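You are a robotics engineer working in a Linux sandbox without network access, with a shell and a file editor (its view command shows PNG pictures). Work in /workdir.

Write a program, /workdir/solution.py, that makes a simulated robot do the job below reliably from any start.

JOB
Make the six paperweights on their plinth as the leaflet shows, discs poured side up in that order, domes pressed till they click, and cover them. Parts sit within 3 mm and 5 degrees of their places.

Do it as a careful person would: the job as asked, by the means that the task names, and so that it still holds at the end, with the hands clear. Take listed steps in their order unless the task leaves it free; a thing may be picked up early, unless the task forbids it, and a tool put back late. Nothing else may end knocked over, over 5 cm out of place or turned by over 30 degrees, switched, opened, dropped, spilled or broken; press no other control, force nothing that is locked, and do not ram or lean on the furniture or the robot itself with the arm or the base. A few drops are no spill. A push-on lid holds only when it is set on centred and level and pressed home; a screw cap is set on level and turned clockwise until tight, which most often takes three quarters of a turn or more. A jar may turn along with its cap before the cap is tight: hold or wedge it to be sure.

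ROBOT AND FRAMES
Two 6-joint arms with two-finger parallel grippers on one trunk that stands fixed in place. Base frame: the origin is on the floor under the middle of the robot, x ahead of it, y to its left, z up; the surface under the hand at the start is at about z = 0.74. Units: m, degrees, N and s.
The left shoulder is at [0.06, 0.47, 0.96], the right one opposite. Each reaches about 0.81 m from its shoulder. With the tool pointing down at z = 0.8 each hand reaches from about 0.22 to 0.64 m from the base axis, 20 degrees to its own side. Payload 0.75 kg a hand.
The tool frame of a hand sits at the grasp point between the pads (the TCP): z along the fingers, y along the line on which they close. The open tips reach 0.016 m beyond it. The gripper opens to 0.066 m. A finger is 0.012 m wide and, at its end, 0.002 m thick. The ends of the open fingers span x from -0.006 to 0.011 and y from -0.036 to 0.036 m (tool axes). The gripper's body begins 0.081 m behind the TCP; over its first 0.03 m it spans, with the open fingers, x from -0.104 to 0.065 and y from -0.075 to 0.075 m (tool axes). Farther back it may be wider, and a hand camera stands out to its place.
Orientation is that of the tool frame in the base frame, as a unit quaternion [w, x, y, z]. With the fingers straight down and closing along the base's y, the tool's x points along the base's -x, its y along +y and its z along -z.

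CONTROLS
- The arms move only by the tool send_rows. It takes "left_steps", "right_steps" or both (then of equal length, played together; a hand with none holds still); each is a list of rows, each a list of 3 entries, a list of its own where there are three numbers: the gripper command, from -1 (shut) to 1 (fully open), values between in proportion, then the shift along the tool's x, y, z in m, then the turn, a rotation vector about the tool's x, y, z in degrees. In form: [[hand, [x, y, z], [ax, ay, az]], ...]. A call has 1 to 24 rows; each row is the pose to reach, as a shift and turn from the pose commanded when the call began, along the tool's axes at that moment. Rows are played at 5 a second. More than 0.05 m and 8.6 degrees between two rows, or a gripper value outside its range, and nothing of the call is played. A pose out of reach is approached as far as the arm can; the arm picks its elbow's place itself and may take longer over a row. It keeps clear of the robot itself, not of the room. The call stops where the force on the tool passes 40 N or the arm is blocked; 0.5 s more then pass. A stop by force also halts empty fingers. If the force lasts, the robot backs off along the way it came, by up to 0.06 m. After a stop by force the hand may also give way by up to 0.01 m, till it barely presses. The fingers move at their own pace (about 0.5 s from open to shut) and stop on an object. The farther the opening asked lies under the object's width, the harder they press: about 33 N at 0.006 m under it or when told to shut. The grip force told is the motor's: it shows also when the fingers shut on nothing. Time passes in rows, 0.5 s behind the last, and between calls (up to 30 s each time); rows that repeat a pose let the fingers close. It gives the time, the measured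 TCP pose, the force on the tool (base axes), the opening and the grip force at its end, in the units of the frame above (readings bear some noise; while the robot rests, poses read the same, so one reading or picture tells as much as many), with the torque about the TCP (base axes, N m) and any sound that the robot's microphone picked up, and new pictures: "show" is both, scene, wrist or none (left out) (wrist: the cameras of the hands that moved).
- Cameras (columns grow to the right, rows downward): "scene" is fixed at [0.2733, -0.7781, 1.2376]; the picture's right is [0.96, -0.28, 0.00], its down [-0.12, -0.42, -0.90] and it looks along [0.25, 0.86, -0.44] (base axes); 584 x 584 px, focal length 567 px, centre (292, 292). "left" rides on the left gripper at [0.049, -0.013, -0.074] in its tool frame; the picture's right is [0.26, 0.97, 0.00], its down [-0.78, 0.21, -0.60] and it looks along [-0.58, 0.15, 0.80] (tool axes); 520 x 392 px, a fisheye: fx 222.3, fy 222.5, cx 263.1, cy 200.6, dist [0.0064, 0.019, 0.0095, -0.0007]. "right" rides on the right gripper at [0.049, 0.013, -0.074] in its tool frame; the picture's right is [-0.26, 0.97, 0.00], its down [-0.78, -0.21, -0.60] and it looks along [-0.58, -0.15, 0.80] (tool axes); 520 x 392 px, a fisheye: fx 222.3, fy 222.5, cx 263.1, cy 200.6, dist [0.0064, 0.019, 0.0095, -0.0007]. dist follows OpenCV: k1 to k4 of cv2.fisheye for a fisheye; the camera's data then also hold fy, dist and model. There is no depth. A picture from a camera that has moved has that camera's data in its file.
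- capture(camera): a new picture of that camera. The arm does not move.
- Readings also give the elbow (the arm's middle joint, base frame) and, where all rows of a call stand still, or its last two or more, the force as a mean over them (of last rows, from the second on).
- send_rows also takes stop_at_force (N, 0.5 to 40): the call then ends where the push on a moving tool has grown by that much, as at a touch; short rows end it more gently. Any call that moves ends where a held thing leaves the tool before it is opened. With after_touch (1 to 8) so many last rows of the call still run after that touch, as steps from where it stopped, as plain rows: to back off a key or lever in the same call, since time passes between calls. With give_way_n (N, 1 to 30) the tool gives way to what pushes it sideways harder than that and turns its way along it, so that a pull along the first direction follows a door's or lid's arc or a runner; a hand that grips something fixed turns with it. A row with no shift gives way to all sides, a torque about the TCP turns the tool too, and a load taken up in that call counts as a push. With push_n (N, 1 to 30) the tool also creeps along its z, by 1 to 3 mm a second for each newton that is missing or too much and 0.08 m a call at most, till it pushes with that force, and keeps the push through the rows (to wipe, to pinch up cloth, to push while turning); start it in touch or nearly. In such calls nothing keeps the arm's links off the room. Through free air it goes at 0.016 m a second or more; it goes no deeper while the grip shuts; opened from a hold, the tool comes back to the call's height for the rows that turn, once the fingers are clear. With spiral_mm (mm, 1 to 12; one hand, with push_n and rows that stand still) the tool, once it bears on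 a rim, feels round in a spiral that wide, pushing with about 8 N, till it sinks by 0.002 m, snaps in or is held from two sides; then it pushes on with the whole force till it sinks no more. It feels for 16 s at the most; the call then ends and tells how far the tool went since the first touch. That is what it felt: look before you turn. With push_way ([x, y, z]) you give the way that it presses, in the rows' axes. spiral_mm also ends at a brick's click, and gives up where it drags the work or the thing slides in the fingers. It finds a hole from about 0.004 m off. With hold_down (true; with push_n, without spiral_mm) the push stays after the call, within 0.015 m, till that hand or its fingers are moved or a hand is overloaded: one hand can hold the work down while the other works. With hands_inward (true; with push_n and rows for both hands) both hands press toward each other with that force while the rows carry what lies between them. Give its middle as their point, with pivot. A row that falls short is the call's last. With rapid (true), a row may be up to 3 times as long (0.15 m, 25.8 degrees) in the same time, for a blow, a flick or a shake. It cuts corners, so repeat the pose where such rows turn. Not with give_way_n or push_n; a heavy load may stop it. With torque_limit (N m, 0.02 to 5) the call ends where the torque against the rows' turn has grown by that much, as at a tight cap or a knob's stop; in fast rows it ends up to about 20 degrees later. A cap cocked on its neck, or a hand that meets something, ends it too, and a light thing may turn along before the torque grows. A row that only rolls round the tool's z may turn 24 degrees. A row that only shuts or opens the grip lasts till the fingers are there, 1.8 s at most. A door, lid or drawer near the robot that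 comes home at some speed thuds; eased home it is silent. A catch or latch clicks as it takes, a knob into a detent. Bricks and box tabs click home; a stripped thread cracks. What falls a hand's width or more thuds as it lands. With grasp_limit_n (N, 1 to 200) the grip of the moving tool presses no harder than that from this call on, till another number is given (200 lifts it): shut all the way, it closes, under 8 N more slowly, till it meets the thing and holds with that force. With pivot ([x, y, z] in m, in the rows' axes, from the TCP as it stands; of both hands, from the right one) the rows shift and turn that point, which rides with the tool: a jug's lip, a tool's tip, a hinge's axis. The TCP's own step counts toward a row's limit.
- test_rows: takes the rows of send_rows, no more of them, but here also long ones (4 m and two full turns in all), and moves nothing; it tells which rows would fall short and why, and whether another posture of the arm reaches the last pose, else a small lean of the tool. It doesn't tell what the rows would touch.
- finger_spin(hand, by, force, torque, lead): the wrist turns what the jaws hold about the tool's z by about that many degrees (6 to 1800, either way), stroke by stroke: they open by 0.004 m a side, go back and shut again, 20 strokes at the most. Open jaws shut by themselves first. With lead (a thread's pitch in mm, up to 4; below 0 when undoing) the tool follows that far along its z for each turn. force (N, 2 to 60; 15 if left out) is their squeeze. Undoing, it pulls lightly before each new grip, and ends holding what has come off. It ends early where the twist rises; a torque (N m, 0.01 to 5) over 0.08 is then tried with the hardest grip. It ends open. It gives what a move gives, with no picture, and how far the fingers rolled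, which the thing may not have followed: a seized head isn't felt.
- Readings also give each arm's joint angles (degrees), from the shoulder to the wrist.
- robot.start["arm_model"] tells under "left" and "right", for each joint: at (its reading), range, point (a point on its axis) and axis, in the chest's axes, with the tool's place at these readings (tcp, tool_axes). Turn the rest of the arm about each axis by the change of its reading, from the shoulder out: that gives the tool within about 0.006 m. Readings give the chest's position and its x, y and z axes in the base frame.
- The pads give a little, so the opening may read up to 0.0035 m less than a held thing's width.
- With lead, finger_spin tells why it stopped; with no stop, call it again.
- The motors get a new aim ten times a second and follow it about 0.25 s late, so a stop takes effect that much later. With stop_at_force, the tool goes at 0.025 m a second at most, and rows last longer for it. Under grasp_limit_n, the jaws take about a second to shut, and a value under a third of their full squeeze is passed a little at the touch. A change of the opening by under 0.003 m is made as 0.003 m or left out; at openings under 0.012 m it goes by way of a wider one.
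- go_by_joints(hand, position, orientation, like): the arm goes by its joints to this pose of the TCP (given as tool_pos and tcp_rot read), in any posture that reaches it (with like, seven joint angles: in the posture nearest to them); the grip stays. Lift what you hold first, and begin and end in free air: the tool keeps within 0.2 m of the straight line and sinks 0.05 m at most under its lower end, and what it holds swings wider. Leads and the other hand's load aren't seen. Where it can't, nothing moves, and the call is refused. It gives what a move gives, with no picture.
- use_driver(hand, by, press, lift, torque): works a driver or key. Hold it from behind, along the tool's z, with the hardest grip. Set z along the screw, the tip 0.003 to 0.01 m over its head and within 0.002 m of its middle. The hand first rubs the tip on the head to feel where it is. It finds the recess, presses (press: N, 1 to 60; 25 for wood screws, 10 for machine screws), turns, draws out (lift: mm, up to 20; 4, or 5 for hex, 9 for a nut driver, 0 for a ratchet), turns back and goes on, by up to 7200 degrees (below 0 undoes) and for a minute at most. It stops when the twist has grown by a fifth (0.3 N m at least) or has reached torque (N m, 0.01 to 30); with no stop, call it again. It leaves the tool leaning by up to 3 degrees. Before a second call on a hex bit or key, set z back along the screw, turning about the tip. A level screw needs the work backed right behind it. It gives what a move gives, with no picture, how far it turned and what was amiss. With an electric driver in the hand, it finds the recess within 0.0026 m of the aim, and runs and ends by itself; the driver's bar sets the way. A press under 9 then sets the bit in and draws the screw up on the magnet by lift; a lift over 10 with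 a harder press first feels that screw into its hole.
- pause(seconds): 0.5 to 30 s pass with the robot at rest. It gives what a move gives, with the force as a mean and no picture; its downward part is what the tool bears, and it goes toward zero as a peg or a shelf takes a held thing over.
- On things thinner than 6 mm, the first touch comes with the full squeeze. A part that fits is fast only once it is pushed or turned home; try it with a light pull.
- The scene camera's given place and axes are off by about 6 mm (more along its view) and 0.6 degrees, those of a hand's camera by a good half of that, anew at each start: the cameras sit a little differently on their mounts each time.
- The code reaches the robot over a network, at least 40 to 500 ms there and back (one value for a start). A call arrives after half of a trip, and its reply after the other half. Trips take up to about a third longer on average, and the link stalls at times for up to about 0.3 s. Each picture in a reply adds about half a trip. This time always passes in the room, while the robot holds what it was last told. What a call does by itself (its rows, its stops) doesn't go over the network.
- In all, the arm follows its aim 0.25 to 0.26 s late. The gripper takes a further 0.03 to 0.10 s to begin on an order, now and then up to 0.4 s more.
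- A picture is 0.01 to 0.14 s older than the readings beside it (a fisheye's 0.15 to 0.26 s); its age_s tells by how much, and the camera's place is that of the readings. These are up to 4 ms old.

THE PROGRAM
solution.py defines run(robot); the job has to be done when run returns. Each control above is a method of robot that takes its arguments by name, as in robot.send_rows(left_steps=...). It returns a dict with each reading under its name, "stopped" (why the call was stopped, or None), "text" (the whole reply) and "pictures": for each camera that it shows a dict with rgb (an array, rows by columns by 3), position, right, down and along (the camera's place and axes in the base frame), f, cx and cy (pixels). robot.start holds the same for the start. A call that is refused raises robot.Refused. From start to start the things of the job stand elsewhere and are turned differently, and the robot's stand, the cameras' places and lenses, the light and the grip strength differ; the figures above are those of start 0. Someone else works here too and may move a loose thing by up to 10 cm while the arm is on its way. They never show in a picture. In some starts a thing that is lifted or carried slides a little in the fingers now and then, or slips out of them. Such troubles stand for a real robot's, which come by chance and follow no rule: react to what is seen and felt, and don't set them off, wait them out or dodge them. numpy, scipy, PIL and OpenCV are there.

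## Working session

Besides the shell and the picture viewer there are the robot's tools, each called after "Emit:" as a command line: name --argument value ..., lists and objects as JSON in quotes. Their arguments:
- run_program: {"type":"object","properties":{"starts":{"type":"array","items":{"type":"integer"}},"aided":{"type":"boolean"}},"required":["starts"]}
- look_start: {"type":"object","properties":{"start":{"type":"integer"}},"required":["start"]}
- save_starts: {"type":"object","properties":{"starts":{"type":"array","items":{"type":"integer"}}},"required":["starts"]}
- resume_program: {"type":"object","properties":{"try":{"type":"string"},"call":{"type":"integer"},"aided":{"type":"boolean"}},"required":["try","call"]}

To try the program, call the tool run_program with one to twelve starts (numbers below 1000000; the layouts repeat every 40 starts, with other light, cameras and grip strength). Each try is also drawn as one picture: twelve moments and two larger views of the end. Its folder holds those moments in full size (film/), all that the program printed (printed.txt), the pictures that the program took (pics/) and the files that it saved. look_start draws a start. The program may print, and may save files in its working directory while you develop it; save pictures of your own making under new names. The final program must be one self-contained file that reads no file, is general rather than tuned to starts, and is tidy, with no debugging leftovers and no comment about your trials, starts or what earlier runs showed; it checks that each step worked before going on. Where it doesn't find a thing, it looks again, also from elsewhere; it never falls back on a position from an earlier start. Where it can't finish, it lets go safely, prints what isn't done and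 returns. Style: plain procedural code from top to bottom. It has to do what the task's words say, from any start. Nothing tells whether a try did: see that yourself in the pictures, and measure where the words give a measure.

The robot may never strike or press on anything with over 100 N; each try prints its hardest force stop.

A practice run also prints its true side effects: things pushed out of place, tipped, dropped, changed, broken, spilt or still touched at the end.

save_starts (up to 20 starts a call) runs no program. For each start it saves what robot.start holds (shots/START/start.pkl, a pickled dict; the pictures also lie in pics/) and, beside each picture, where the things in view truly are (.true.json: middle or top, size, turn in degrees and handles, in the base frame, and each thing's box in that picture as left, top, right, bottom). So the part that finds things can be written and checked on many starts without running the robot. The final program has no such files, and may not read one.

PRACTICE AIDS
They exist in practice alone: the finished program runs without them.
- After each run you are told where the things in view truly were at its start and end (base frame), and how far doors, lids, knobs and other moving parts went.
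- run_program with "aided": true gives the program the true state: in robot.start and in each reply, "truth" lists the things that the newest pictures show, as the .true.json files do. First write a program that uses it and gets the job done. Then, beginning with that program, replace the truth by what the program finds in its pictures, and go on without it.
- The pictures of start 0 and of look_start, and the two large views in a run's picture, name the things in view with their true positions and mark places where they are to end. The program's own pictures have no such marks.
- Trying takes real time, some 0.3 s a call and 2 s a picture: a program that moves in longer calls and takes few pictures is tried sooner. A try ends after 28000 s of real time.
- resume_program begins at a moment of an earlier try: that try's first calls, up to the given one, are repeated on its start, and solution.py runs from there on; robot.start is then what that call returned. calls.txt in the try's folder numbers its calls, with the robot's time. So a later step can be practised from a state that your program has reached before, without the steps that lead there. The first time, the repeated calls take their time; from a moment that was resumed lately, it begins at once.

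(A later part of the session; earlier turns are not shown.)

```bash
cd /workdir; cat src/g_plinth_steps.py src/h_parts_steps.py
```

```text
# ---------------------------------------------------------------- step 1: the plinth

def find_plinth(robot, arm, job):
    """Look for the plinth, first where it was last seen, then all over the table's middle."""
    spots = [job['plinth'][0]] if 'plinth' in job else []
    spots += [np.array([x, y, PLATE_Z]) for x, y in ((0.52, 0.02), (0.42, 0.0), (0.56, 0.1), (0.56, -0.1), (0.34, 0.0))]
    for spot in spots:
        view = look_at(robot, arm, spot, 0.31, lean=12.0)
        if 'first_view' in arm and calibrate_eye(arm, [view, arm['first_view']]):
            del arm['first_view']
            view = view_of(robot, arm, view['reply'])
        fit = search_plinth(view, yaw_of(job['plinth'][1]) if 'plinth' in job else -90.0, job['made'])
        if fit:
            job['stand'] += 1
            record_sighting(arm, view, fit, job['stand'])
            job['plinth'] = calibrate_joints(arm)
            return
    raise Failed('the plinth was not found')


def sight_plinth(robot, arm, job, viewpoints):
    """Look at the plinth from several sides, to learn its place and the errors of the arm's joints."""
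    for distance, lean, roll in viewpoints:
        pos, rot = job['plinth']
        view = look_at(robot, arm, pos, distance, lean, roll, ahead=12.0)
        spread = np.vstack([spread_of([2, 2, 2], [0, 0, 0]), spread_of([0, 0, 0], [5, 5, 5])])
        fit = fit_plinth(view, pos, rot, spread, job['made'])
        note('sight', fit['quality'], fit['count'], (fit['pos'] - pos) / MM)  #DBG
        if fit['quality'] > 0.45 and fit['count'] > 80 and flat_distance(fit['pos'], pos) < 0.02:
            record_sighting(arm, view, fit, job['stand'])
            job['plinth'] = calibrate_joints(arm)
        else:
            find_plinth(robot, arm, job)


def choose_pinch(arm, pos, rot):
    """The tool's pose and the width for a pinch of the plate, nearly upright and in line with the pull, or None."""
    options = []
    for centre, yaw, width in BRIDGES:
        tip = pos + rot @ np.r_[centre, 0] * MM - UP * RECESS_DEPTH
        roll = wrapped(yaw_of(rot) + yaw - bearing(arm, tip), 180)
        for lean in range(0, 53, 2):
            axes = gripping(arm, tip, roll, lean)
            tcp = tip - axes @ [PAD_X + min(0.15 * lean, 5.0) * MM, 0, TIP]
            if can_reach(arm, tcp + 0.004 * outward(arm, tcp), axes, 14.0):
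                cost = lean + 0.05 * abs(roll) + 0.2 * abs(tip[1] - pos[1]) / MM - 2 * width
                options.append((cost, tcp, axes, width * MM))
                break
    return min(options, key=lambda option: option[0])[1:] if options else None


def drag_path(shift, lean):
    """Steps that make up a shift of the plinth: straight back from between the boards, and sideways at the last.

    A hand that leans far draws it only part of the way.
    """
    if lean > 9:
        shift = np.array([max(shift[0], -0.1 if lean < 36 else -0.06), 0, 0])
    corner = np.array([min(0.0, shift[0] + 0.06), 0, 0])
    return [step for a, b in ((0 * UP, corner), (corner, shift))
            for step in np.linspace(a, b, int(np.ceil(flat_distance(a, b) / 0.028)) + 1)[1:]]


def drag_plinth(robot, arm, job, goal):
    """Pinch the plinth and slide it toward a goal, with as much pull as keeps the hand on its path."""
    pos, rot = job['plinth']
    tcp, axes, width = choose_pinch(arm, pos, rot)
    view = view_of(robot, arm, travel(robot, arm, within_reach(arm, tcp + UP * 0.03, axes), axes, 1.0, look=True, height=0.86))
    fit = fit_plinth(view, pos, rot, spread_of([1, 1, 1], [3, 3, 2]), job['made'])
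    note('pinch', fit['quality'], fit['count'], (fit['pos'] - pos) / MM, attitude(arm, tcp, axes), width)  #DBG
    if fit['quality'] < 0.4:
        return
    tcp = fit['pos'] + fit['rot'] @ rot.T @ (tcp - pos)
    move(robot, arm, [(tcp + UP * 0.012, axes)], grip_for(width + 0.024))
    move(robot, arm, [(tcp, axes)], stride=0.006, push=-2 * UP)
    set_opening(robot, arm, 0.0)
    start, pull = tool_pose(arm)[0], 4.5
    path = drag_path(at_height(goal - pos[:2], 0), tilt_of(-axes))
    for to in start + np.array(path + path[-1:]).reshape(-1, 3):
        if abs(arm['opening'] - width) < 6 * MM and flat_distance(to, tool_pose(arm)[0]) > 8 * MM:
            way = unit(at_height(to - tool_pose(arm)[0], 0))
            move(robot, arm, [(to, axes)], stride=0.012, push=pull * way + UP)
            pull = float(np.clip(pull + 0.15 * (to - tool_pose(arm)[0]) @ way / MM, 0, 10))
            note('drag', (tool_pose(arm)[0] - start) / MM, pull, arm['opening'])  #DBG
    if arm['opening'] > width - 6 * MM:
        follow(robot, arm, [arm['joints']] * 3, push=0 * UP)
        set_opening(robot, arm, width + 0.018)
    now, axes = tool_pose(arm)
    job['plinth'] = (pos + at_height(now - start, 0), rot)
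    move(robot, arm, [(within_reach(arm, now + UP * 0.04, axes), axes)], push=0 * UP)


def plinth_goal(pos, rot):
    """Where both hands reach all of the plinth, which still stands wholly on the table."""
    return np.array([max(0.295, 0.197 + np.abs(rot[0, :2]) @ PLINTH_HALF), np.clip(pos[1], -0.008, 0.012)])


def bring_plinth(robot, job):
    """Draw the plinth to the middle of the table's near side and calibrate both arms on it."""
    arm, other = job['arms']['left'], job['arms']['right']
    park(robot, other)
    find_plinth(robot, arm, job)
    change = job['plinth'][0][1] < -0.015
    for attempt in range(10):
        if change:
            arm, other = other, arm
            park(robot, other)
            find_plinth(robot, arm, job)
        if len(arm['sightings']) < 3:
            sight_plinth(robot, arm, job, [(0.21, 0, 40), (0.21, 0, -40)])
        pos, rot = job['plinth']
        if flat_distance(pos, plinth_goal(pos, rot)) < 0.012 + 0.0016 * attempt:
            break
        change = choose_pinch(arm, pos, rot) is None
        if not change:
            drag_plinth(robot, arm, job, plinth_goal(pos, rot))
            find_plinth(robot, arm, job)
    else:
        raise Failed('the plinth could not be drawn within reach')
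    job['plinth'] = (pos, rot if job['made'] else facing(rot, -90.0))
    job['stand'] += 1
    for hand in (arm, other):
        if hand is other:
            find_plinth(robot, hand, job)
        sight_plinth(robot, hand, job, [(0.19, 0, 55), (0.15, 0, 0), (0.19, 0, -55)])
        hand['plinth'] = job['plinth']
        park(robot, hand)


# ---------------------------------------------------------------- steps 2 to 4: taking a part

def pick_out(robot, arm, job, kind, name, view, spot, start):
    """Of the parts that a picture shows about a spot, the one with this name that is best taken next, or None.

    That is a clear one near start. A faint one gets a closer look; places that misled before count against it.
    """
    placed = [part['pos'] for part in parts_on(*arm['plinth'], job['made']) if part['kind'] == kind]
    fits = find_parts(view, (spot + 0.04 * outward(arm, spot))[:2], kind, arm['plinth'])
    note('survey', name, [(p['name'], p['pos'] / MM, p['quality']) for p in fits if p['quality'] > 0.25])  #DBG
    for fit in fits:
        fit['misses'] = sum(flat_distance(fit['pos'], pos) < 0.015 for pos in 2 * placed + job['mistaken'])
        distance = 0 if kind == 'disc' else flat_distance(fit['pos'], start)
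        fit['cost'] = fit['misses'] + (not is_clear(fit)) + 3 * distance - 2 * min(fit['quality'], CLEAR[kind] + 0.08)
    parts = [fit for fit in fits if fit['name'] == name and fit['misses'] < 2 and fit['quality'] > CLEAR[kind] - 0.12
             and flat_distance(fit['pos'], arm['base']) < 0.76 and flat_distance(fit['pos'], spot) < 0.16]
    for part in sorted(parts, key=lambda fit: fit['cost'])[:3]:
        if part['quality'] < CLEAR[kind] + 0.06:
            view = look_at(robot, arm, part['pos'], 0.17, lean=8.0)
            part = measure_part(view, kind, part['pos'], np.eye(3), 1.5 * part['doubt'], tries=30000, slack=3.5)
            note('closer', part['name'], part['pos'] / MM, part['quality'], tilt_of(part['rot']))  #DBG
        if is_clear(part) and part['name'] == name:
            around = [fit['pos'] for fit in fits if fit['quality'] > 0.3 and flat_distance(fit['pos'], part['pos']) > 0.025]
            return dict(part, rot=part['rot'] if tilt_of(part['rot']) > 15 else np.eye(3), around=around)
        job['mistaken'].append(part['pos'])
    return None


def find_part(robot, arm, job, kind, name):
    """Look for a loose part: where it was last seen, then all over this arm's side, then once more from other angles."""
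    level, lost = RIMS[kind][3] - 0.01, job.pop('last seen', None)
    spots = [np.array([x, np.sign(arm['base'][1]) * y, level]) for x, y in SEARCH_SPOTS[kind] + WIDER_SEARCH]
    for distance, roll in ((0.26, 0.0), (0.21, 35.0)):
        if lost is not None:
            view = look_at(robot, arm, at_height(lost, level), distance, 4.0, roll, ahead=8.0)
            part = pick_out(robot, arm, job, kind, name, view, lost, lost)
            if part:
                return part
        for spot in spots:
            view = look_at(robot, arm, spot, distance, 8.0, roll, ahead=0.0)
            part = pick_out(robot, arm, job, kind, name, view, spot, arm['base'])
            if part:
                return part
        job['mistaken'].clear()
    raise Failed(f'no loose {name} {"disc " * (kind == "disc")}was found')


def choose_grasp(arm, part, around, wanted_lean):
    """The tool's pose for taking a part: clear of its neighbours, near a wanted lean and, if the arm can, square to it."""
    axis = part['rot'][:, 2]
    for share, pitch in ((1.0, 18.0), (0.6, 13.0), (0.2, 13.0)):
        tilt, options = turn(-share * turn_of(levelling(axis))), []
        for roll in range(-90, 91, 15):
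            for lean in range(-20, 65, 2):
                rot = tilt @ gripping(arm, part['pos'], roll, lean)
                slant = np.radians(tilt_of(-part['rot'].T @ rot))
                height = TIP_HEIGHT[part['kind']] + (3.5 * np.cos(slant) + 4.5 * np.sin(slant)) * MM
                pos = part['pos'] + axis * height - rot @ [PAD_X, 0, TIP - 3.5 * MM]
                tips = [pos + rot @ [PAD_X, side * (WIDTH[part['kind']] / 2 + 10 * MM), TIP] for side in (-1, 1)]
                if can_reach(arm, pos + MM * outward(arm, pos), rot, pitch):
                    crowding = sum(max(0, 0.033 - flat_distance(tip, other)) for tip in tips for other in around) / MM
                    banking = (abs(tips[0][2] - tips[1][2]) + abs((tips[0] - tips[1]) @ axis)) / MM
                    options.append((abs(lean - wanted_lean) + 0.06 * abs(roll) + 3 * crowding + 1.5 * banking, pos, rot))
        if options:
            return min(options, key=lambda option: option[0])[1:]
    raise Setback(f'a {part["kind"]} is out of reach')


def neighbours(arm, job, part):
    """The middles of what may be in the fingers' way: other parts, the plinth's sides, and what they met before."""
    pos, rot = arm['plinth']
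    places = [other['pos'] for other in parts_on(pos, rot, job['made']) if other['kind'] == 'setting'
              and flat_distance(other['pos'], part['pos']) > 0.012]
    if part['pos'][2] < PLATE_Z - 9 * MM:
        places += list(pos + box_edges(PLINTH_HALF - 0.012, 0, (9, 6))[:, :3] @ rot.T)
    return places + part.get('around', []) + job['in the way']


def take(robot, arm, job, part, wanted_lean):
    """Measure a part from close by and grip it by its sides."""
    kind, name, around = part['kind'], part['name'], neighbours(arm, job, part)
    for _ in range(4):
        job['last seen'] = part['pos']
        job['mistaken'].append(part['pos'])
        pos, rot = choose_grasp(arm, part, around, wanted_lean)
        above = within_reach(arm, pos + 0.03 * part['rot'][:, 2], rot)
        view = view_of(robot, arm, travel(robot, arm, above, rot, 1.0, look=True))
        fit = measure_part(view, kind, part['pos'], part['rot'], part['doubt'], tries=30000, slack=3.2)
        note('hover', fit['name'], fit['quality'], fit['count'], (fit['pos'] - part['pos']) / MM, fit['pos'] / MM, 'tilt', tilt_of(fit['rot']), attitude(arm, pos, rot))  #DBG
        keep('hover', fit=fit)  #DBG
        if not is_clear(fit) or fit['name'] != name:
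            raise Setback(f'the {kind} is not where it was seen')
        job['mistaken'].pop()
        fit['rot'] = fit['rot'] if tilt_of(fit['rot']) > 5 else np.eye(3)
        shift = fit['pos'] - part['pos']
        settled = flat_distance(shift, UP) < 6 * MM and abs(shift[2]) < 12 * MM and tilt_of(part['rot'].T @ fit['rot']) < 5
        pos, part = pos + shift, dict(fit, doubt=fit['doubt'] / 2)
        if settled:
            break
    move(robot, arm, [(pos + 9 * MM * part['rot'][:, 2], rot)], grip_for(WIDTH[kind] + 14 * MM), stride=0.012)
    settle(robot, arm, np.zeros(3), pos, (2.0, 2.5, 1.0 if kind == 'disc' else 1.5))
    if tool_pose(arm)[0][2] > pos[2] + 2.8 * MM:
        job['in the way'] += [pos + rot @ [PAD_X, side * (WIDTH[kind] / 2 + 20 * MM), TIP] for side in (-1, 1)]
        move(robot, arm, [(above, rot)], stride=0.012)
        raise Setback(f'the fingers do not get down beside the {kind}')
    set_opening(robot, arm, 0.0)
    now, axes = tool_pose(arm)
    note('shut', axes.T @ (now - pos) / MM, arm['opening'] / MM, 'plan', axes.T @ (part['pos'] - now) / MM)  #DBG
    if not -4.5 * MM < arm['opening'] - WIDTH[kind] < 2 * MM:
        raise Setback(f'the {kind} was not gripped')
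    place, axis = np.array([part['pos'] - now, part['rot'][:, 2]]) @ axes * [1, 0, 1]      # the pads centre and square it
    arm['held'] = dict(kind=kind, pos=place, rot=turn([0, np.arctan2(axis[0], axis[2]), 0]), width=arm['opening'])
    arm['clicked'] = False


def held_pose(arm):
    pos, rot = tool_pose(arm)
    return pos + rot @ arm['held']['pos'], rot @ arm['held']['rot']


def let_go(robot, arm):
    """Open the fingers, no farther than needed, and draw them clear."""
    opening = min(arm['opening'] + (4 if arm['held']['kind'] == 'disc' else 10) * MM, FULL_OPENING)
    arm['held'] = None
    set_opening(robot, arm, opening)
    pos, rot = tool_pose(arm)
    move(robot, arm, [(within_reach(arm, pos + 0.02 * UP, rot), rot)], stride=0.01)


def put_aside(robot, arm, job):
    """Set the held part down on the bare table near the arm, from where it can be taken with a better grip."""
    held, spot = arm['held'], np.array([0.335, np.sign(arm['base'][1]) * 0.215, TABLE_Z])
    lean = min((lean for lean in range(-10, 30) if can_reach(arm, spot + 0.02 * UP, gripping(arm, spot, 0, lean), 17.0)),
               key=lambda lean: tilt_of(gripping(arm, spot, 0, lean) @ held['rot']))
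    rot = gripping(arm, spot, 0, lean)
    rim = WIDTH[held['kind']] / 2 * np.sin(np.radians(tilt_of(rot @ held['rot'])))
    pos = spot + rim * UP - rot @ held['pos']
    travel(robot, arm, pos + 0.012 * UP, rot)
    ease(robot, arm, np.zeros(3), pos - MM * UP, push=0 * UP)
    relax(robot, arm)
    job['last seen'] = spot
    let_go(robot, arm)


# ---------------------------------------------------------------- steps 2 to 4: placing it

def seat_of(arm, job, kind, colour):
    """Where the middle of a part's underside belongs."""
    pos, rot = arm['plinth']
    return pos + rot @ job['feet'].get(colour, slot_centre(colour)) + (SEAT_HEIGHT[kind] - RECESS_DEPTH) * UP


def refit_plinth(view, arm, made):
    """Correct the plinth's pose, as this arm knows it, by a picture from close by."""
    fit = fit_plinth(view, *arm['plinth'], spread_of([0.5, 0.5, 0.8], [2.5, 2.5, 1.5]), made)
    note('   plinth', fit['quality'], fit['count'], (fit['pos'] - arm['plinth'][0]) / MM, 'tilt', tilt_of(fit['rot']))  #DBG
    DBG['plinth'] = fit  #DBG
    if fit['quality'] < 0.42 or fit['count'] < 30:
        raise PlinthMoved('the plinth is not where it was seen')
    arm['plinth'] = (fit['pos'], fit['rot'])


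def fit_foot(view, arm, job, kind, colour):
    """Measure where in its recess a setting stands, be it empty or filled."""
    pos, rot = arm['plinth']
    others = [part for part in parts_on(pos, rot, job['made']) if part['colour'] != colour]
    foot = pos + rot @ slot_centre(colour) - RECESS_DEPTH * UP
    fit = fit_part(view, kind, foot, rot, spread_of([0, 0, 0], [1.2, 1.2, 0]), others, RECESS_DEPTH)
    job['feet'][colour] = at_height(rot.T @ (fit['pos'] - pos), 0)
    note('   foot', fit['quality'], fit['count'], (fit['pos'] - foot) / MM)  #DBG


def sight_seat(robot, arm, job, colour, reply):
    """Measure in one picture how the part sits in the fingers and where the plinth is. Gives the part's seat."""
    view, kind = view_of(robot, arm, reply), arm['held']['kind']
    pos, rot = view['tool_pos'], view['tool_rot']
    fit = fit_part(view, kind, *held_pose(arm), spread_of([1, 5, 0], [2, 0.7, 2], rot), masked=False)
    if fit['quality'] < CLEAR[kind] + 0.05:
        fit = fit_part(view, kind, *held_pose(arm), spread_of([2, 15, 0], [4, 1, 4], rot), tries=24000, masked=False)
    note('   held', fit['quality'], fit['count'], rot.T @ (fit['pos'] - pos) / MM, 'tilt', np.degrees(turn_of(levelling(fit['rot'][:, 2]))) @ rot)  #DBG
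    arm['held'].update(pos=rot.T @ (fit['pos'] - pos), rot=rot.T @ fit['rot'])
    view['free'] = free_pixels(view, arm['held'])
    refit_plinth(view, arm, job['made'])
    if kind == 'disc':
        fit_foot(view, arm, job, 'setting', colour)
    note('gap', kind, colour, (fit['pos'] - seat_of(arm, job, kind, colour)) @ yawed(bearing(arm, fit['pos'])) / MM)  #DBG
    keep('gap', fits=[fit, DBG['plinth']])  #DBG
    return seat_of(arm, job, kind, colour)


def carrying_pose(arm, point, tipping):
    """The tool's pose that holds the middle of the part's underside at a point, its near edge tipped down."""
    rot = gripping(arm, point)
    rot = turn(np.radians(tipping) * np.cross(outward(arm, point), UP)) @ levelling(rot @ arm['held']['rot'][:, 2]) @ rot
    return point - rot @ arm['held']['pos'], rot


def choose_tipping(arm, seat):
    """Whether the held part's near or far edge goes first: the one that leaves the hand leaning just a little."""
    options = []
    for tipping in (TIPPING, -TIPPING):
        pos, rot = carrying_pose(arm, seat + 0.02 * UP, tipping)
        if can_reach(arm, pos, rot, 17.0) and can_reach(arm, pos - 0.02 * UP, rot, 17.0) and tilt_of(-rot) < 23:
            options.append((abs(attitude(arm, pos, rot)[1] - 7), tipping))
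    if not options:
        raise BadGrip(f'the {arm["held"]["kind"]} needs another grip')
    return min(options)[1]


def insert(robot, arm, job, colour):
    """Land the tipped part a little off its seat, and slide it till its low edge meets the seat's wall."""
    kind = arm['held']['kind']
    mouth = MOUTH_HEIGHT[kind] - SEAT_HEIGHT[kind]
    seat = seat_of(arm, job, kind, colour)
    for _ in range(3):
        tipping = choose_tipping(arm, seat)
        way = outward(arm, seat) * np.sign(tipping) * (1 if kind == 'dome' else -1)
        reply = travel(robot, arm, *carrying_pose(arm, seat - 3 * MM * way + (mouth + 22 * MM) * UP, tipping), look=True)
        seat = sight_seat(robot, arm, job, colour, reply)
        if choose_tipping(arm, seat) != tipping:
            continue
        start = seat - 3 * MM * way + (mouth + 8 * MM) * UP
        move(robot, arm, [carrying_pose(arm, start, tipping)], stride=0.006)
        settle(robot, arm, arm['held']['pos'], start, (2.0, 1.2, 3.0))
        note('start', tipping, attitude(arm, *tool_pose(arm)), (held_pose(arm)[0] - seat) @ yawed(bearing(arm, seat)) / MM)  #DBG
        ease(robot, arm, arm['held']['pos'], at_height(start, seat[2] + mouth - min(3, STROKES[kind][0][1]) * MM), push=0 * UP)
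        for slide, sink in STROKES[kind]:
            ease(robot, arm, arm['held']['pos'], seat + slide * MM * way + (mouth - sink * MM) * UP, push=0 * UP)
            seat = sight_seat(robot, arm, job, colour, relax(robot, arm, look=True))
            pos, rot = held_pose(arm)
            along, middle = (pos - seat) @ way, seat[2] + mouth - pos[2]
            edge = middle + WIDTH[kind] / 2 * np.sin(np.radians(tilt_of(rot)))
            depth, (least_depth, least_along, slack) = middle if kind == 'dome' else edge, np.array(READY[kind]) * MM
            note('stroke', slide, 'along', (pos - seat) @ way / MM, 'off', flat_distance(pos, seat) / MM, 'depth', depth / MM, 'tilt', tilt_of(rot))  #DBG
            if depth > least_depth and along > least_along and flat_distance(pos, seat) < slack:
                return
            if along > (slack if edge > 3.5 * MM else 2.5 * MM):
                break
    raise BadGrip(f'the {kind} does not go in')


def look_at_seat(robot, arm, job, kind, colour):
    """Fit the part at a seat from a little aside. Gives the fit, and whether it sits level and at its depth."""
    seat = seat_of(arm, job, kind, colour)
    pos = seat + 0.062 * UP + 0.012 * outward(arm, seat)
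    view = view_of(robot, arm, travel(robot, arm, pos, pointing_down(arm, seat, 0, max(14, least_lean(arm, pos))), 1.0, look=True))
    made = dict(job['made'], **{colour: job['made'].get(colour, []) + [kind]})
    refit_plinth(view, arm, made)
    seat, rot = seat_of(arm, job, kind, colour), arm['plinth'][1]
    others = [part for part in parts_on(*arm['plinth'], made) if part['colour'] != colour]
    above = {'setting': RECESS_DEPTH, 'disc': 6.5 * MM, 'dome': -MM}[kind]
    level = fit_part(view, kind, seat, rot, spread_of([0, 0, 0], [1.2, 1.2, 0.5]), others, above)
    free = fit_part(view, kind, seat + 3 * MM * UP, rot, spread_of([7, 7, 0], [3, 3, 3]), others, above, tries=24000)
    fit = free if free['quality'] > level['quality'] + 0.04 else level
    fit.update(name=name_part(view, fit), doubt=2 * MM * unit(seat - view['pos']))
    seated = (is_clear(fit) and flat_distance(fit['pos'], seat) < (4.5 if kind == 'disc' else 3.3) * MM
              and fit['pos'][2] - seat[2] < SEATED[kind] * MM and tilt_of(rot.T @ fit['rot']) < (8 if kind == 'disc' else 4.5))
    note('placed', seated, kind, colour, fit['name'], *[(f['quality'], f['count'], rot.T @ (f['pos'] - seat) / MM, tilt_of(rot.T @ f['rot'])) for f in (level, free)])  #DBG
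    keep('placed', fits=[fit, DBG['plinth']])  #DBG
    if seated and kind != 'dome':
        fit_foot(view, arm, job, 'filled' if kind == 'disc' else kind, colour)
    return fit, seated


def press_dome(robot, arm, dome):
    """Press on a dome's top with the shut fingertips, harder by steps, till it clicks."""
    top = dome['pos'] + 23.5 * MM * dome['rot'][:, 2]
    tips, rot = np.array([3.8 * MM, 0, TIP]), pointing_down(arm, top, 0, least_lean(arm, top + TIP * UP) + 3)
    move(robot, arm, [(top + 10 * MM * UP - rot @ tips, rot)], -1.0, stride=0.008)
    settle(robot, arm, tips, top + 5 * MM * UP, (1.5, 1.5, 3.0))
    reply = ease(robot, arm, tips, top - 3 * MM * UP, push=0 * UP)
    for force in (6, 11, 16, 20, 24, 27):
        if arm['clicked'] or reply['stopped']:
            break
        reply = follow(robot, arm, [arm['joints']] * 4, push=-force * UP)
        note('press', force, (tool_pose(arm)[0] + tool_pose(arm)[1] @ tips - top) @ yawed(bearing(arm, top)) / MM, reply[arm['name'] + '_contact_force'])  #DBG
    follow(robot, arm, [arm['joints']] * 3, push=0 * UP)


def add_part(robot, arm, job, kind, colour):
    """Fetch a part and put it in its place; after a setback, go on from how things then stand."""
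    name = colour if kind == 'disc' else kind
    job['mistaken'], job['in the way'], trouble, at_seat, stray = [], [], None, False, None
    for _ in range(10):
        note('=====', kind, colour)  #DBG
        keep('state', job=job, kind=kind, colour=colour, call=DBG['call'])  #DBG
        try:
            if isinstance(trouble, PlinthMoved):
                follow_plinth(robot, arm, job)
            if isinstance(trouble, BadGrip):
                put_aside(robot, arm, job)
            seat, trouble = seat_of(arm, job, kind, colour), None
            if not at_seat:
                if not arm['held']:
                    part, stray = stray or find_part(robot, arm, job, kind, name), None
                    take(robot, arm, job, part, max(0, least_lean(arm, seat + 0.015 * UP) - 6))
                insert(robot, arm, job, colour)
                at_seat = True
                let_go(robot, arm)
            for _ in range(2):
                fit, seated = look_at_seat(robot, arm, job, kind, colour)
                if seated and kind == 'dome' and not arm['clicked']:
                    press_dome(robot, arm, fit)
                if seated and fit['name'] == name and (kind != 'dome' or arm['clicked']):
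                    job['made'].setdefault(colour, []).append(kind)
                    job.pop('last seen', None)
                    return
            job['last seen'], at_seat, stray = seat, False, fit if is_clear(fit) and fit['name'] == name else None
        except Slipped as slip:
            note('SLIP', tool_pose(arm)[0] / MM)  #DBG
            trouble, job['last seen'] = slip, tool_pose(arm)[0]
            at_seat = flat_distance(job['last seen'], seat_of(arm, job, kind, colour)) < 0.02
        except Setback as setback:
            note('SETBACK', setback)  #DBG
            trouble = setback
    raise Failed(f'the {kind} of the {colour} paperweight could not be placed')


def follow_plinth(robot, arm, job):
    """Find the plinth anew, and draw it back if it has left the place that both hands reach."""
    if arm['held'] and arm['held']['kind'] == 'knob':
        set_cover_aside(robot, arm, job)
    find_plinth(robot, arm, job)
    arm['plinth'] = job['plinth']
    if flat_distance(job['plinth'][0], plinth_goal(*job['plinth'])) > 0.04:
        if arm['held']:
            put_aside(robot, arm, job)
        bring_plinth(robot, job)
```

```bash
cd /workdir; cat src/i_cover.py src/j_run.py; cat dev/dbg.py dev/res.py dev/lib.py dev/build.py dev/lg.sh dev/sum.sh dev/discs.py dev/exp21.py
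```

```text
# ---------------------------------------------------------------- step 5: the cover

def fit_walls(view, pos, rot, spread, tries=12000):
    """Fit the cover's upper edges, from the middle of its knob's underside. They show as faint steps in tint and shade."""
    edges = np.vstack([box_edges(COVER_HALF, COVER_HEIGHT - KNOB_Z, (70, 48)),
                       box_edges(COVER_HALF - COVER_WALL, COVER_HEIGHT - COVER_WALL - KNOB_Z, (24, 16))])
    image = np.dstack([70 * warmth(view['image']), 40 * np.log(view['image'].mean(2) + 8)]).astype(np.float32)
    return fit_edges(view, lambda *_: edges, pos, rot, spread, image, faint=0.6, tries=tries)


def measure_cover(robot, arm, pos, yaws):
    """Look down on the standing cover, and fit its knob and then its walls, trying each of the yaws."""
    view = look_at(robot, arm, pos, 0.16, lean=3.0, ahead=11.0)
    knob = measure_part(view, 'knob', pos, np.eye(3), 3 * MM * unit(pos - view['pos']))
    for tilt, tries in ((1.5, 6000), (8, 40000)):
        fits = [fit_walls(view, knob['pos'], yawed(yaw), spread_of([tilt, tilt, 4], [0.5, 0.5, 0.5]), tries) for yaw in yaws]
        walls = max(fits, key=lambda fit: fit['quality'] * (fit['count'] > 50))
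        if walls['quality'] > 0.45:
            break
    note('cover', knob['name'], knob['quality'], knob['pos'] / MM, knob.get('tone'), yaw_of(walls['rot']), tilt_of(walls['rot']), walls['count'], [f['quality'] for f in fits])  #DBG
    keep('fit', fits=[walls, knob])  #DBG
    if not is_clear(knob) or walls['quality'] < 0.4:
        raise Setback('the cover is not where it was seen')
    return dict(knob, pos=(knob['pos'] + walls['pos']) / 2, rot=walls['rot'], walls=walls['quality']), view


def sight_cover(robot, arm, reply):
    """Measure how the cover hangs in the fingers. Gives the picture."""
    view = view_of(robot, arm, reply)
    pos, rot = view['tool_pos'], view['tool_rot']
    knob = fit_part(view, 'knob', *held_pose(arm), spread_of([0, 0, 0], [1.5, 0.6, 1.5], rot), masked=False)
    walls = fit_walls(view, knob['pos'], knob['rot'], spread_of([0.7, 1.5, 1.0], [0.3, 0.3, 0.3], rot))
    if walls['quality'] < 0.45:
        walls = fit_walls(view, knob['pos'], knob['rot'], spread_of([3, 7, 5], [0.3, 0.3, 0.3], rot), tries=40000)
    note('   hangs', knob['quality'], walls['quality'], walls['count'], rot.T @ (knob['pos'] - pos) / MM, np.degrees(turn_of(knob['rot'].T @ walls['rot'])))  #DBG
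    DBG['cover'] = [walls, knob]  #DBG
    keep('fit', fits=DBG['cover'])  #DBG
    arm['held'].update(pos=rot.T @ (knob['pos'] - pos), rot=rot.T @ (walls if walls['quality'] > 0.4 else knob)['rot'])
    return view


def holding_pose(arm, pos, rot):
    """The tool's pose that puts what it holds at a pose."""
    axes = rot @ arm['held']['rot'].T
    return pos - axes @ arm['held']['pos'], axes


def cover_seat(arm, yaw):
    """The pose that the cover has on the plinth's ledge, in the turn nearer to a yaw."""
    pos, rot = arm['plinth']
    return pos + (KNOB_Z - LEDGE_DEPTH) * rot[:, 2], facing(rot, yaw)


def is_over_plate(arm, pos, rot, height):
    """Whether the cover's walls go round the plate, with no corner more than a height over the ledge."""
    seat, axes = cover_seat(arm, yaw_of(rot))
    corners = np.array([np.r_[(COVER_HALF - COVER_WALL) * (x, y), -KNOB_Z] for x in (-1, 1) for y in (-1, 1)])
    feet = (corners @ rot.T + pos - seat) @ axes
    note('   misfit', axes.T @ (pos - seat) / MM, np.degrees(turn_of(axes.T @ rot)), (PLATE_HALF - np.abs(feet[:, :2])).max() / MM, (feet[:, 2] + KNOB_Z) / MM)  #DBG
    return (PLATE_HALF - np.abs(feet[:, :2])).max() < 1.5 * MM and feet[:, 2].max() + KNOB_Z < height


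def is_covered(view, arm, job, cover):
    """Whether a picture shows the standing cover down on the ledge. It counts as level unless a tilt fits better."""
    refit_plinth(view, arm, job['made'])
    keep('fit', fits=[DBG['plinth']])  #DBG
    level = fit_walls(view, *cover_seat(arm, yaw_of(cover['rot'])), spread_of([0.2, 0.2, 0.6], [1.2, 1.2, 0.5]))
    note('level', level['quality'], cover['walls'])  #DBG
    return is_over_plate(arm, cover['pos'], (level if level['quality'] > cover['walls'] - 0.04 else cover)['rot'], 3.5 * MM)


def draw_cover_nearer(robot, arm, job):
    """Set the cover down a little nearer, where the hand can take it with less lean."""
    pos, rot = held_pose(arm)
    job['last seen'] = pos - 0.042 * unit(np.array([1.0, 0, 0]) + 0.5 * outward(arm, pos))
    move(robot, arm, [holding_pose(arm, place + 0.008 * UP, rot) for place in (pos, job['last seen'])], stride=0.012)
    ease(robot, arm, arm['held']['pos'], job['last seen'] - 2 * MM * UP, push=-COVER_WEIGHT * UP)
    let_go(robot, arm)


def set_cover_aside(robot, arm, job):
    """Take the cover back to where it stood, and let go of it there."""
    pos, rot = held_pose(arm)
    home, axes = job['cover stood']
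    high = PLATE_Z + KNOB_Z + 0.046
    axes = facing(axes, yaw_of(rot) + bearing(arm, home) - bearing(arm, pos))
    move(robot, arm, [holding_pose(arm, at_height(pos, high), rot), holding_pose(arm, at_height(home, high), axes),
                      holding_pose(arm, home + 0.008 * UP, axes)], stride=0.02)
    ease(robot, arm, arm['held']['pos'], home - 2 * MM * UP, push=-COVER_WEIGHT * UP)
    job['last seen'] = home
    let_go(robot, arm)


def carry_cover(robot, arm, job):
    """Lift the cover, draw it in, and take it over the plinth, keeping it level."""
    pos, rot = held_pose(arm)
    seat, axes = cover_seat(arm, yaw_of(rot) + bearing(arm, arm['plinth'][0]) - bearing(arm, pos))
    if flat_distance(pos, seat) < 8 * MM and abs(yaw_of(rot.T @ axes)) < 4:
        return
    high, rot = seat[2] + 0.056, levelling(rot[:, 2]) @ rot
    inside = at_height(pos, high) - max(0.0, flat_distance(pos, arm['base']) - 0.6) * outward(arm, pos)
    lifted, tool = holding_pose(arm, at_height(pos, high if flat_distance(pos, seat) < 0.3 else min(high, pos[2] + 0.018)), rot)
    move(robot, arm, [(within_reach(arm, lifted, tool), tool), holding_pose(arm, inside, rot)], stride=0.015)
    sight_cover_seat(robot, arm, job, move(robot, arm, [holding_pose(arm, at_height(seat, high), axes)], look=True, stride=0.02))


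def sight_cover_seat(robot, arm, job, reply):
    """Measure the held cover and the plinth under it in one picture. Gives the cover's seat."""
    refit_plinth(sight_cover(robot, arm, reply), arm, job['made'])
    keep('fit', fits=DBG['cover'] + [DBG['plinth']])  #DBG
    return cover_seat(arm, yaw_of(held_pose(arm)[1]))


def lower_cover(robot, arm, job):
    """Line the cover up just over the plate and lower it; slide it to and fro if a wall comes to rest on the plate."""
    seat, axes = cover_seat(arm, yaw_of(held_pose(arm)[1]))
    for _ in range(4):
        for _ in range(4):
            reply = move(robot, arm, [holding_pose(arm, seat + (LEDGE_DEPTH + 8 * MM) * UP, axes)], look=True, stride=0.008)
            seat, axes = sight_cover_seat(robot, arm, job, reply)
            twist = np.degrees(turn_of(axes.T @ held_pose(arm)[1]))
            note('twist', twist, (held_pose(arm)[0] - seat) @ yawed(bearing(arm, seat)) / MM)  #DBG
            if abs(twist[2]) < 0.35 and np.hypot(*twist[:2]) < 1.0 and flat_distance(held_pose(arm)[0], seat) < 4 * MM:
                break
        foot = arm['held']['pos'] - KNOB_Z * arm['held']['rot'][:, 2]
        settle(robot, arm, foot, seat - KNOB_Z * axes[:, 2] + (LEDGE_DEPTH + 4.5 * MM) * UP, (0.9, 0.6, 2.0))
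        way, beyond = outward(arm, seat), 0.7 * MM
        for _ in range(3):
            to = seat - KNOB_Z * axes[:, 2] + (LEDGE_DEPTH - 5 * MM) * UP - beyond * way
            seat, axes = sight_cover_seat(robot, arm, job, ease(robot, arm, foot, to, look=True, push=0 * UP))
            pos, rot = held_pose(arm)
            beyond = np.clip((pos - KNOB_Z * rot[:, 2] - seat + KNOB_Z * axes[:, 2]) @ way, -2 * MM, 2 * MM)
            if is_over_plate(arm, pos, rot, LEDGE_DEPTH - 1.5 * MM):
                ease(robot, arm, foot, seat - KNOB_Z * axes[:, 2] - 2 * MM * UP - 0.7 * MM * way, push=-COVER_WEIGHT * UP)
                note('down', (held_pose(arm)[0] - seat) / MM)  #DBG
                return


def add_cover(robot, arm, job):
    """Set the cover on the plinth's ledge, and take it up again as long as it does not sit there."""
    job['mistaken'], job['in the way'], trouble, cover, drawn = [], [], None, None, False
    for _ in range(8):
        note('===== cover')  #DBG
        try:
            if isinstance(trouble, PlinthMoved):
                follow_plinth(robot, arm, job)
            trouble = None
            if not arm['held']:
                if cover is None:
                    knob = find_part(robot, arm, job, 'knob', 'knob')
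                    job['mistaken'].append(knob['pos'])
                    cover = measure_cover(robot, arm, knob['pos'], range(0, 180, 10))[0]
                    job['mistaken'].pop()
                knob, rot, cover = dict(cover, rot=np.eye(3)), cover['rot'], None
                take(robot, arm, job, knob, 0)
                arm['held']['rot'] = tool_pose(arm)[1].T @ rot
                if 'cover stood' not in job or flat_distance(held_pose(arm)[0], arm['plinth'][0]) > 0.25:
                    job['cover stood'] = held_pose(arm)
                if attitude(arm, *tool_pose(arm))[1] > 25 and not drawn:
                    draw_cover_nearer(robot, arm, job)
                    drawn = True
                    continue
                sight_cover(robot, arm, dict(pictures={}))
            carry_cover(robot, arm, job)
            lower_cover(robot, arm, job)
            job['last seen'], rot = held_pose(arm)
            let_go(robot, arm)
            cover, view = measure_cover(robot, arm, job['last seen'], [yaw_of(rot)])
            if is_covered(view, arm, job, cover):
                return
        except Setback as setback:
            note('SETBACK', setback)  #DBG
            trouble = setback
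            if isinstance(setback, Slipped):
                job['last seen'] = tool_pose(arm)[0]
    raise Failed('the cover does not sit on the plinth')


# ---------------------------------------------------------------- the job

def persist(step, *arguments):
    """Do a step, and do it anew after a setback."""
    for _ in range(3):
        try:
            return step(*arguments)
        except Setback as setback:
            note('SETBACK', setback)  #DBG
            trouble = setback
    raise Failed(str(trouble))


def withdraw(robot, arm, job):
    """Set down what the hand still holds, and take the hand clear of the work."""
    if arm['held'] and arm['held']['kind'] == 'knob':
        set_cover_aside(robot, arm, job)
    elif arm['held']:
        put_aside(robot, arm, job)
    park(robot, arm)


def run(robot):
    arms = {name: make_arm(robot.start, name) for name in ('left', 'right')}
    for name, arm in arms.items():
        arm['first_view'] = make_view(arm, robot.start['pictures'][name])
    job = dict(arms=arms, stand=0, made={}, feet={})
    parts = [(kind, colour) for kind in ('setting', 'disc', 'dome') for colour in PLACES]
    try:
        persist(bring_plinth, robot, job)
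        for kind, colour in parts:
            arm = arms['right' if kind == 'disc' else 'left']
            add_part(robot, arm, job, kind, colour)
            if all(kind in job['made'].get(other, []) for other in PLACES):
                persist(park, robot, arm)
        keep('state', job=job, kind='cover', colour='', call=DBG['call'])  #DBG
        add_cover(robot, arms['right'], job)
    except (Failed, robot.Refused) as reason:
        missing = [f'{colour} {kind}' for kind, colour in parts if kind not in job['made'].get(colour, [])]
        print(f'Stopped: {reason}. Not done: {", ".join(missing + ["cover"])}.')
    for arm in arms.values():
        try:
            persist(withdraw, robot, arm, job)
        except (Failed, robot.Refused) as reason:
            print(f'The {arm["name"]} hand is not clear: {reason}.')

import pickle, os, time
np.set_printoptions(precision=2, suppress=True, linewidth=220)
DBG = dict(log=open('log.txt', 'w'), views=open('views.pkl', 'wb'), n=0, call=0, truth=[], tag='')
def fmt(x):
    if isinstance(x, (float, np.floating)): return '%.3g' % x if abs(x) < 1 else '%.1f' % x
    if isinstance(x, (tuple, list)): return '(' + ' '.join(fmt(y) for y in x) + ')'
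    if isinstance(x, np.ndarray) and x.ndim == 1: return '[' + ' '.join('%.2f' % y if abs(y) < 10 else '%.1f' % y for y in x) + ']'
    return str(x)
def note(*a): print('c%d v%d' % (DBG['call'], DBG['n'] - 1), *[fmt(x) for x in a], file=DBG['log'], flush=True)
def trace(arm, reply):
    DBG['call'] += 1
    DBG['truth'] = reply.get('truth', DBG['truth'])
    extra = [l for l in reply['text'].split('\n') if not l.strip().startswith(('left', 'right', 'chest', 'clock', 'stops so far')) and l.strip() and 'picture' not in l and len(l) < 300]
    if reply['stopped'] or extra: note('REPLY', reply['stopped'], extra, reply[arm['name'] + '_contact_force'])
def keep_view(arm, view, picture, reply):
    if DBG.get('last') is picture: DBG['n'] -= 1
    DBG['last'] = picture
    light = {k: v for k, v in arm.items() if k not in ('first_view', 'sightings')}
    pic = dict(picture, rgb=cv2.imencode('.png', picture['rgb'])[1])
    pickle.dump(dict(n=DBG['n'], call=DBG['call'], arm=light, picture=pic, truth=reply.get('truth'), clock=reply.get('clock')), DBG['views']); DBG['views'].flush()
    DBG['n'] += 1
def keep(tag, **things):
    pickle.dump(dict(tag=tag, n=DBG['n'] - 1, **things), DBG['views']); DBG['views'].flush()
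def resume(robot,name,call):
    with open('/workdir/runs/%s/views.pkl'%name,'rb') as f:
        while True:
            e=pickle.load(f)
            if e.get('tag')=='state' and e['call']==call: break
    DBG['call']=call; job=e['job']
    if 'arms' not in job: job['arms']=e['arms']
    for a in job['arms'].values(): read_arm(a,robot.start); a.setdefault('clicked',False)
    if 'feet' not in job: job['feet']={c:at_height(m['setting'],0) for c,m in job['made'].items()}; job['made']={c:list(m) for c,m in job['made'].items()}
    return job
# offline loader: the program's sources as one namespace, and helpers to look at fits
import glob,pickle,json,sys,os,time
for _f in sorted(glob.glob('/workdir/src/*.py')): exec(compile(open(_f).read(),_f,'exec'))
np.set_printoptions(precision=2,suppress=True,linewidth=200)
def old_run(name):
    return pickle.load(open(f'/workdir/runs/{name}/log.pkl','rb'))
def overlay(view,fits,S=3,box=None,text='',size=None):
    im=np.clip(view['image'],0,255).astype(np.uint8)
    px=[project(view,f['edges'][:,:3]@f['rot'].T+f['pos']) for f in fits if f and 'edges' in f]
    if box is None: box=(0,0,520,392)
    elif np.isscalar(box):
        c=((px[0].max(0)+px[0].min(0))/2).astype(int) if px else (260,196)
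        x0=int(np.clip(c[0]-box,0,520-2*box)); y0=int(np.clip(c[1]-box,0,392-2*box)); box=(x0,y0,x0+2*box,y0+2*box)
    x0,y0,x1,y1=box
    im=cv2.resize(im[y0:y1,x0:x1],None,fx=S,fy=S,interpolation=cv2.INTER_CUBIC)
    for p,col in zip(px,[(255,0,0),(0,200,0),(0,80,255),(255,0,255),(0,255,255),(255,255,0)]*5):
        for u in (p-[x0,y0]+0.5)*S: cv2.circle(im,(int(u[0]),int(u[1])),1,col,-1)
    im=im[::-1,::-1].copy(); cv2.putText(im,str(text),(3,14),0,0.5,(0,255,255),1); return im
def sheet(ims,nc,out='/workdir/v/a.png'):
    h=max(i.shape[0] for i in ims); w=max(i.shape[1] for i in ims)
    ims=[np.pad(i,((0,h-i.shape[0]),(0,w-i.shape[1]),(0,0))) for i in ims]
    while len(ims)%nc: ims.append(ims[0]*0)
    cv2.imwrite(out,np.vstack([np.hstack(ims[i:i+nc]) for i in range(0,len(ims),nc)])[:,:,::-1])
def note(*a): print(*a)
def keep(*a,**k): pass
def load_run(name):
    d=glob.glob(f'/workdir/runs/{name}*')[0]; V={}; K=[]
    with open(d+'/views.pkl','rb') as f:
        while True:
            try: e=pickle.load(f)
            except Exception: break
            if 'tag' in e: K.append(e)
            else: V[e['n']]=e
    return V,K
def get_view(e):
    v=make_view(e['arm'],dict(e['picture'],rgb=cv2.imdecode(e['picture']['rgb'],1))); v['truth']=e['truth']; v['arm']=e['arm']; return v
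DBG={}
def sub(f,a,b):
    f='/workdir/src/'+f if not f.startswith('/') else f
    f=glob.glob(f+'*')[0]; s=open(f).read(); assert a in s,(f,a); open(f,'w').write(s.replace(a,b))
# build.py [final | extra files...]: src/*.py -> solution.py
import sys,glob,re
src=''.join(open(f).read() for f in sorted(glob.glob('/workdir/src/*.py')))
if sys.argv[1:]==['final']:
    src=''.join(l for l in src.splitlines(True) if '#DBG' not in l)
else:
    src+=open('/workdir/dev/dbg.py').read()+''.join(open(f).read() for f in sys.argv[1:])
src=re.sub(r'\n{4,}','\n\n\n',src).rstrip()+'\n'
compile(src,'solution.py','exec'); open('/workdir/solution.py','w').write(src); print(src.count('\n'),'lines')
#!/bin/bash
# lg.sh run [from-pattern] : short log
f=$(ls -d /workdir/runs/$1*|head -1)/log.txt
grep -v "miss\|  held\|  plinth\|survey\|  foot\|gap \|grasp\|shut\|REPLY None (stops so far" $f | sed 's/(the readings are.*pose//; s/-\?[0-9.]*e-1[0-9]/0/' | cut -c1-${W:-150} | sed -n "/${2:-.}/,\$p"
#!/bin/bash
# sum.sh run : setbacks and oddities
for d in /workdir/runs/$1*; do echo "== $d"; grep "SETBACK\|SLIP\|placed False\|closer\|REPLY [^N]" $d/log.txt | sed 's/(the readings are.*pose//; s/-\?[0-9.]*e-[01][0-9]/0/g' | cut -c1-${W:-170}; done
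# discs.py run : crops of every placed disc (and the last view)
exec(open('/workdir/dev/lib.py').read())
ims=[]
for d in sorted(x for p in sys.argv[1:] for x in glob.glob('/workdir/runs/'+p+'*')):
    name=os.path.basename(d); V,K=load_run(name+'/'[:0]) if False else (None,None)
    V={};K=[]
    with open(d+'/views.pkl','rb') as f:
        while True:
            try: e=pickle.load(f)
            except Exception: break
            if 'tag' in e: K.append(e)
            else: V[e['n']]=e
    row=[]
    for k in K:
        if k['tag']=='placed' and k['fits'][0]['kind']=='disc':
            v=get_view(V[k['n']]); c=project(v,k['fits'][0]['pos']).astype(int); x,y=np.clip(c[0],50,470),np.clip(c[1],50,342)
            row.append(overlay(v,[],S=1,box=(x-50,y-50,x+50,y+50),text=name[-3:]+' %d'%k['n']))
    row=row[-6:]; ims+=row+[np.zeros((100,100,3),np.uint8)]*(6-len(row))
sheet(ims,12)
_tr=trace
def trace(arm,reply):
    _tr(arm,reply)
    if DBG['call'] in (42,43,45): note('TEXT',reply['text']); note('KEYS',list(reply))
    note('J',arm['joints'],arm['aim']-arm['joints'],reply['left_contact_force'],reply['left_wrist_torque'],reply['left_joint angles'][2])
    if DBG['call']>=50: raise SystemExit
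def run(robot):
    job=resume(robot,RUN,CALL); arm=job['arms']['left']
    try: add_part(robot,arm,job,'setting','pink')
    except SystemExit: robot.capture(camera='scene')
```

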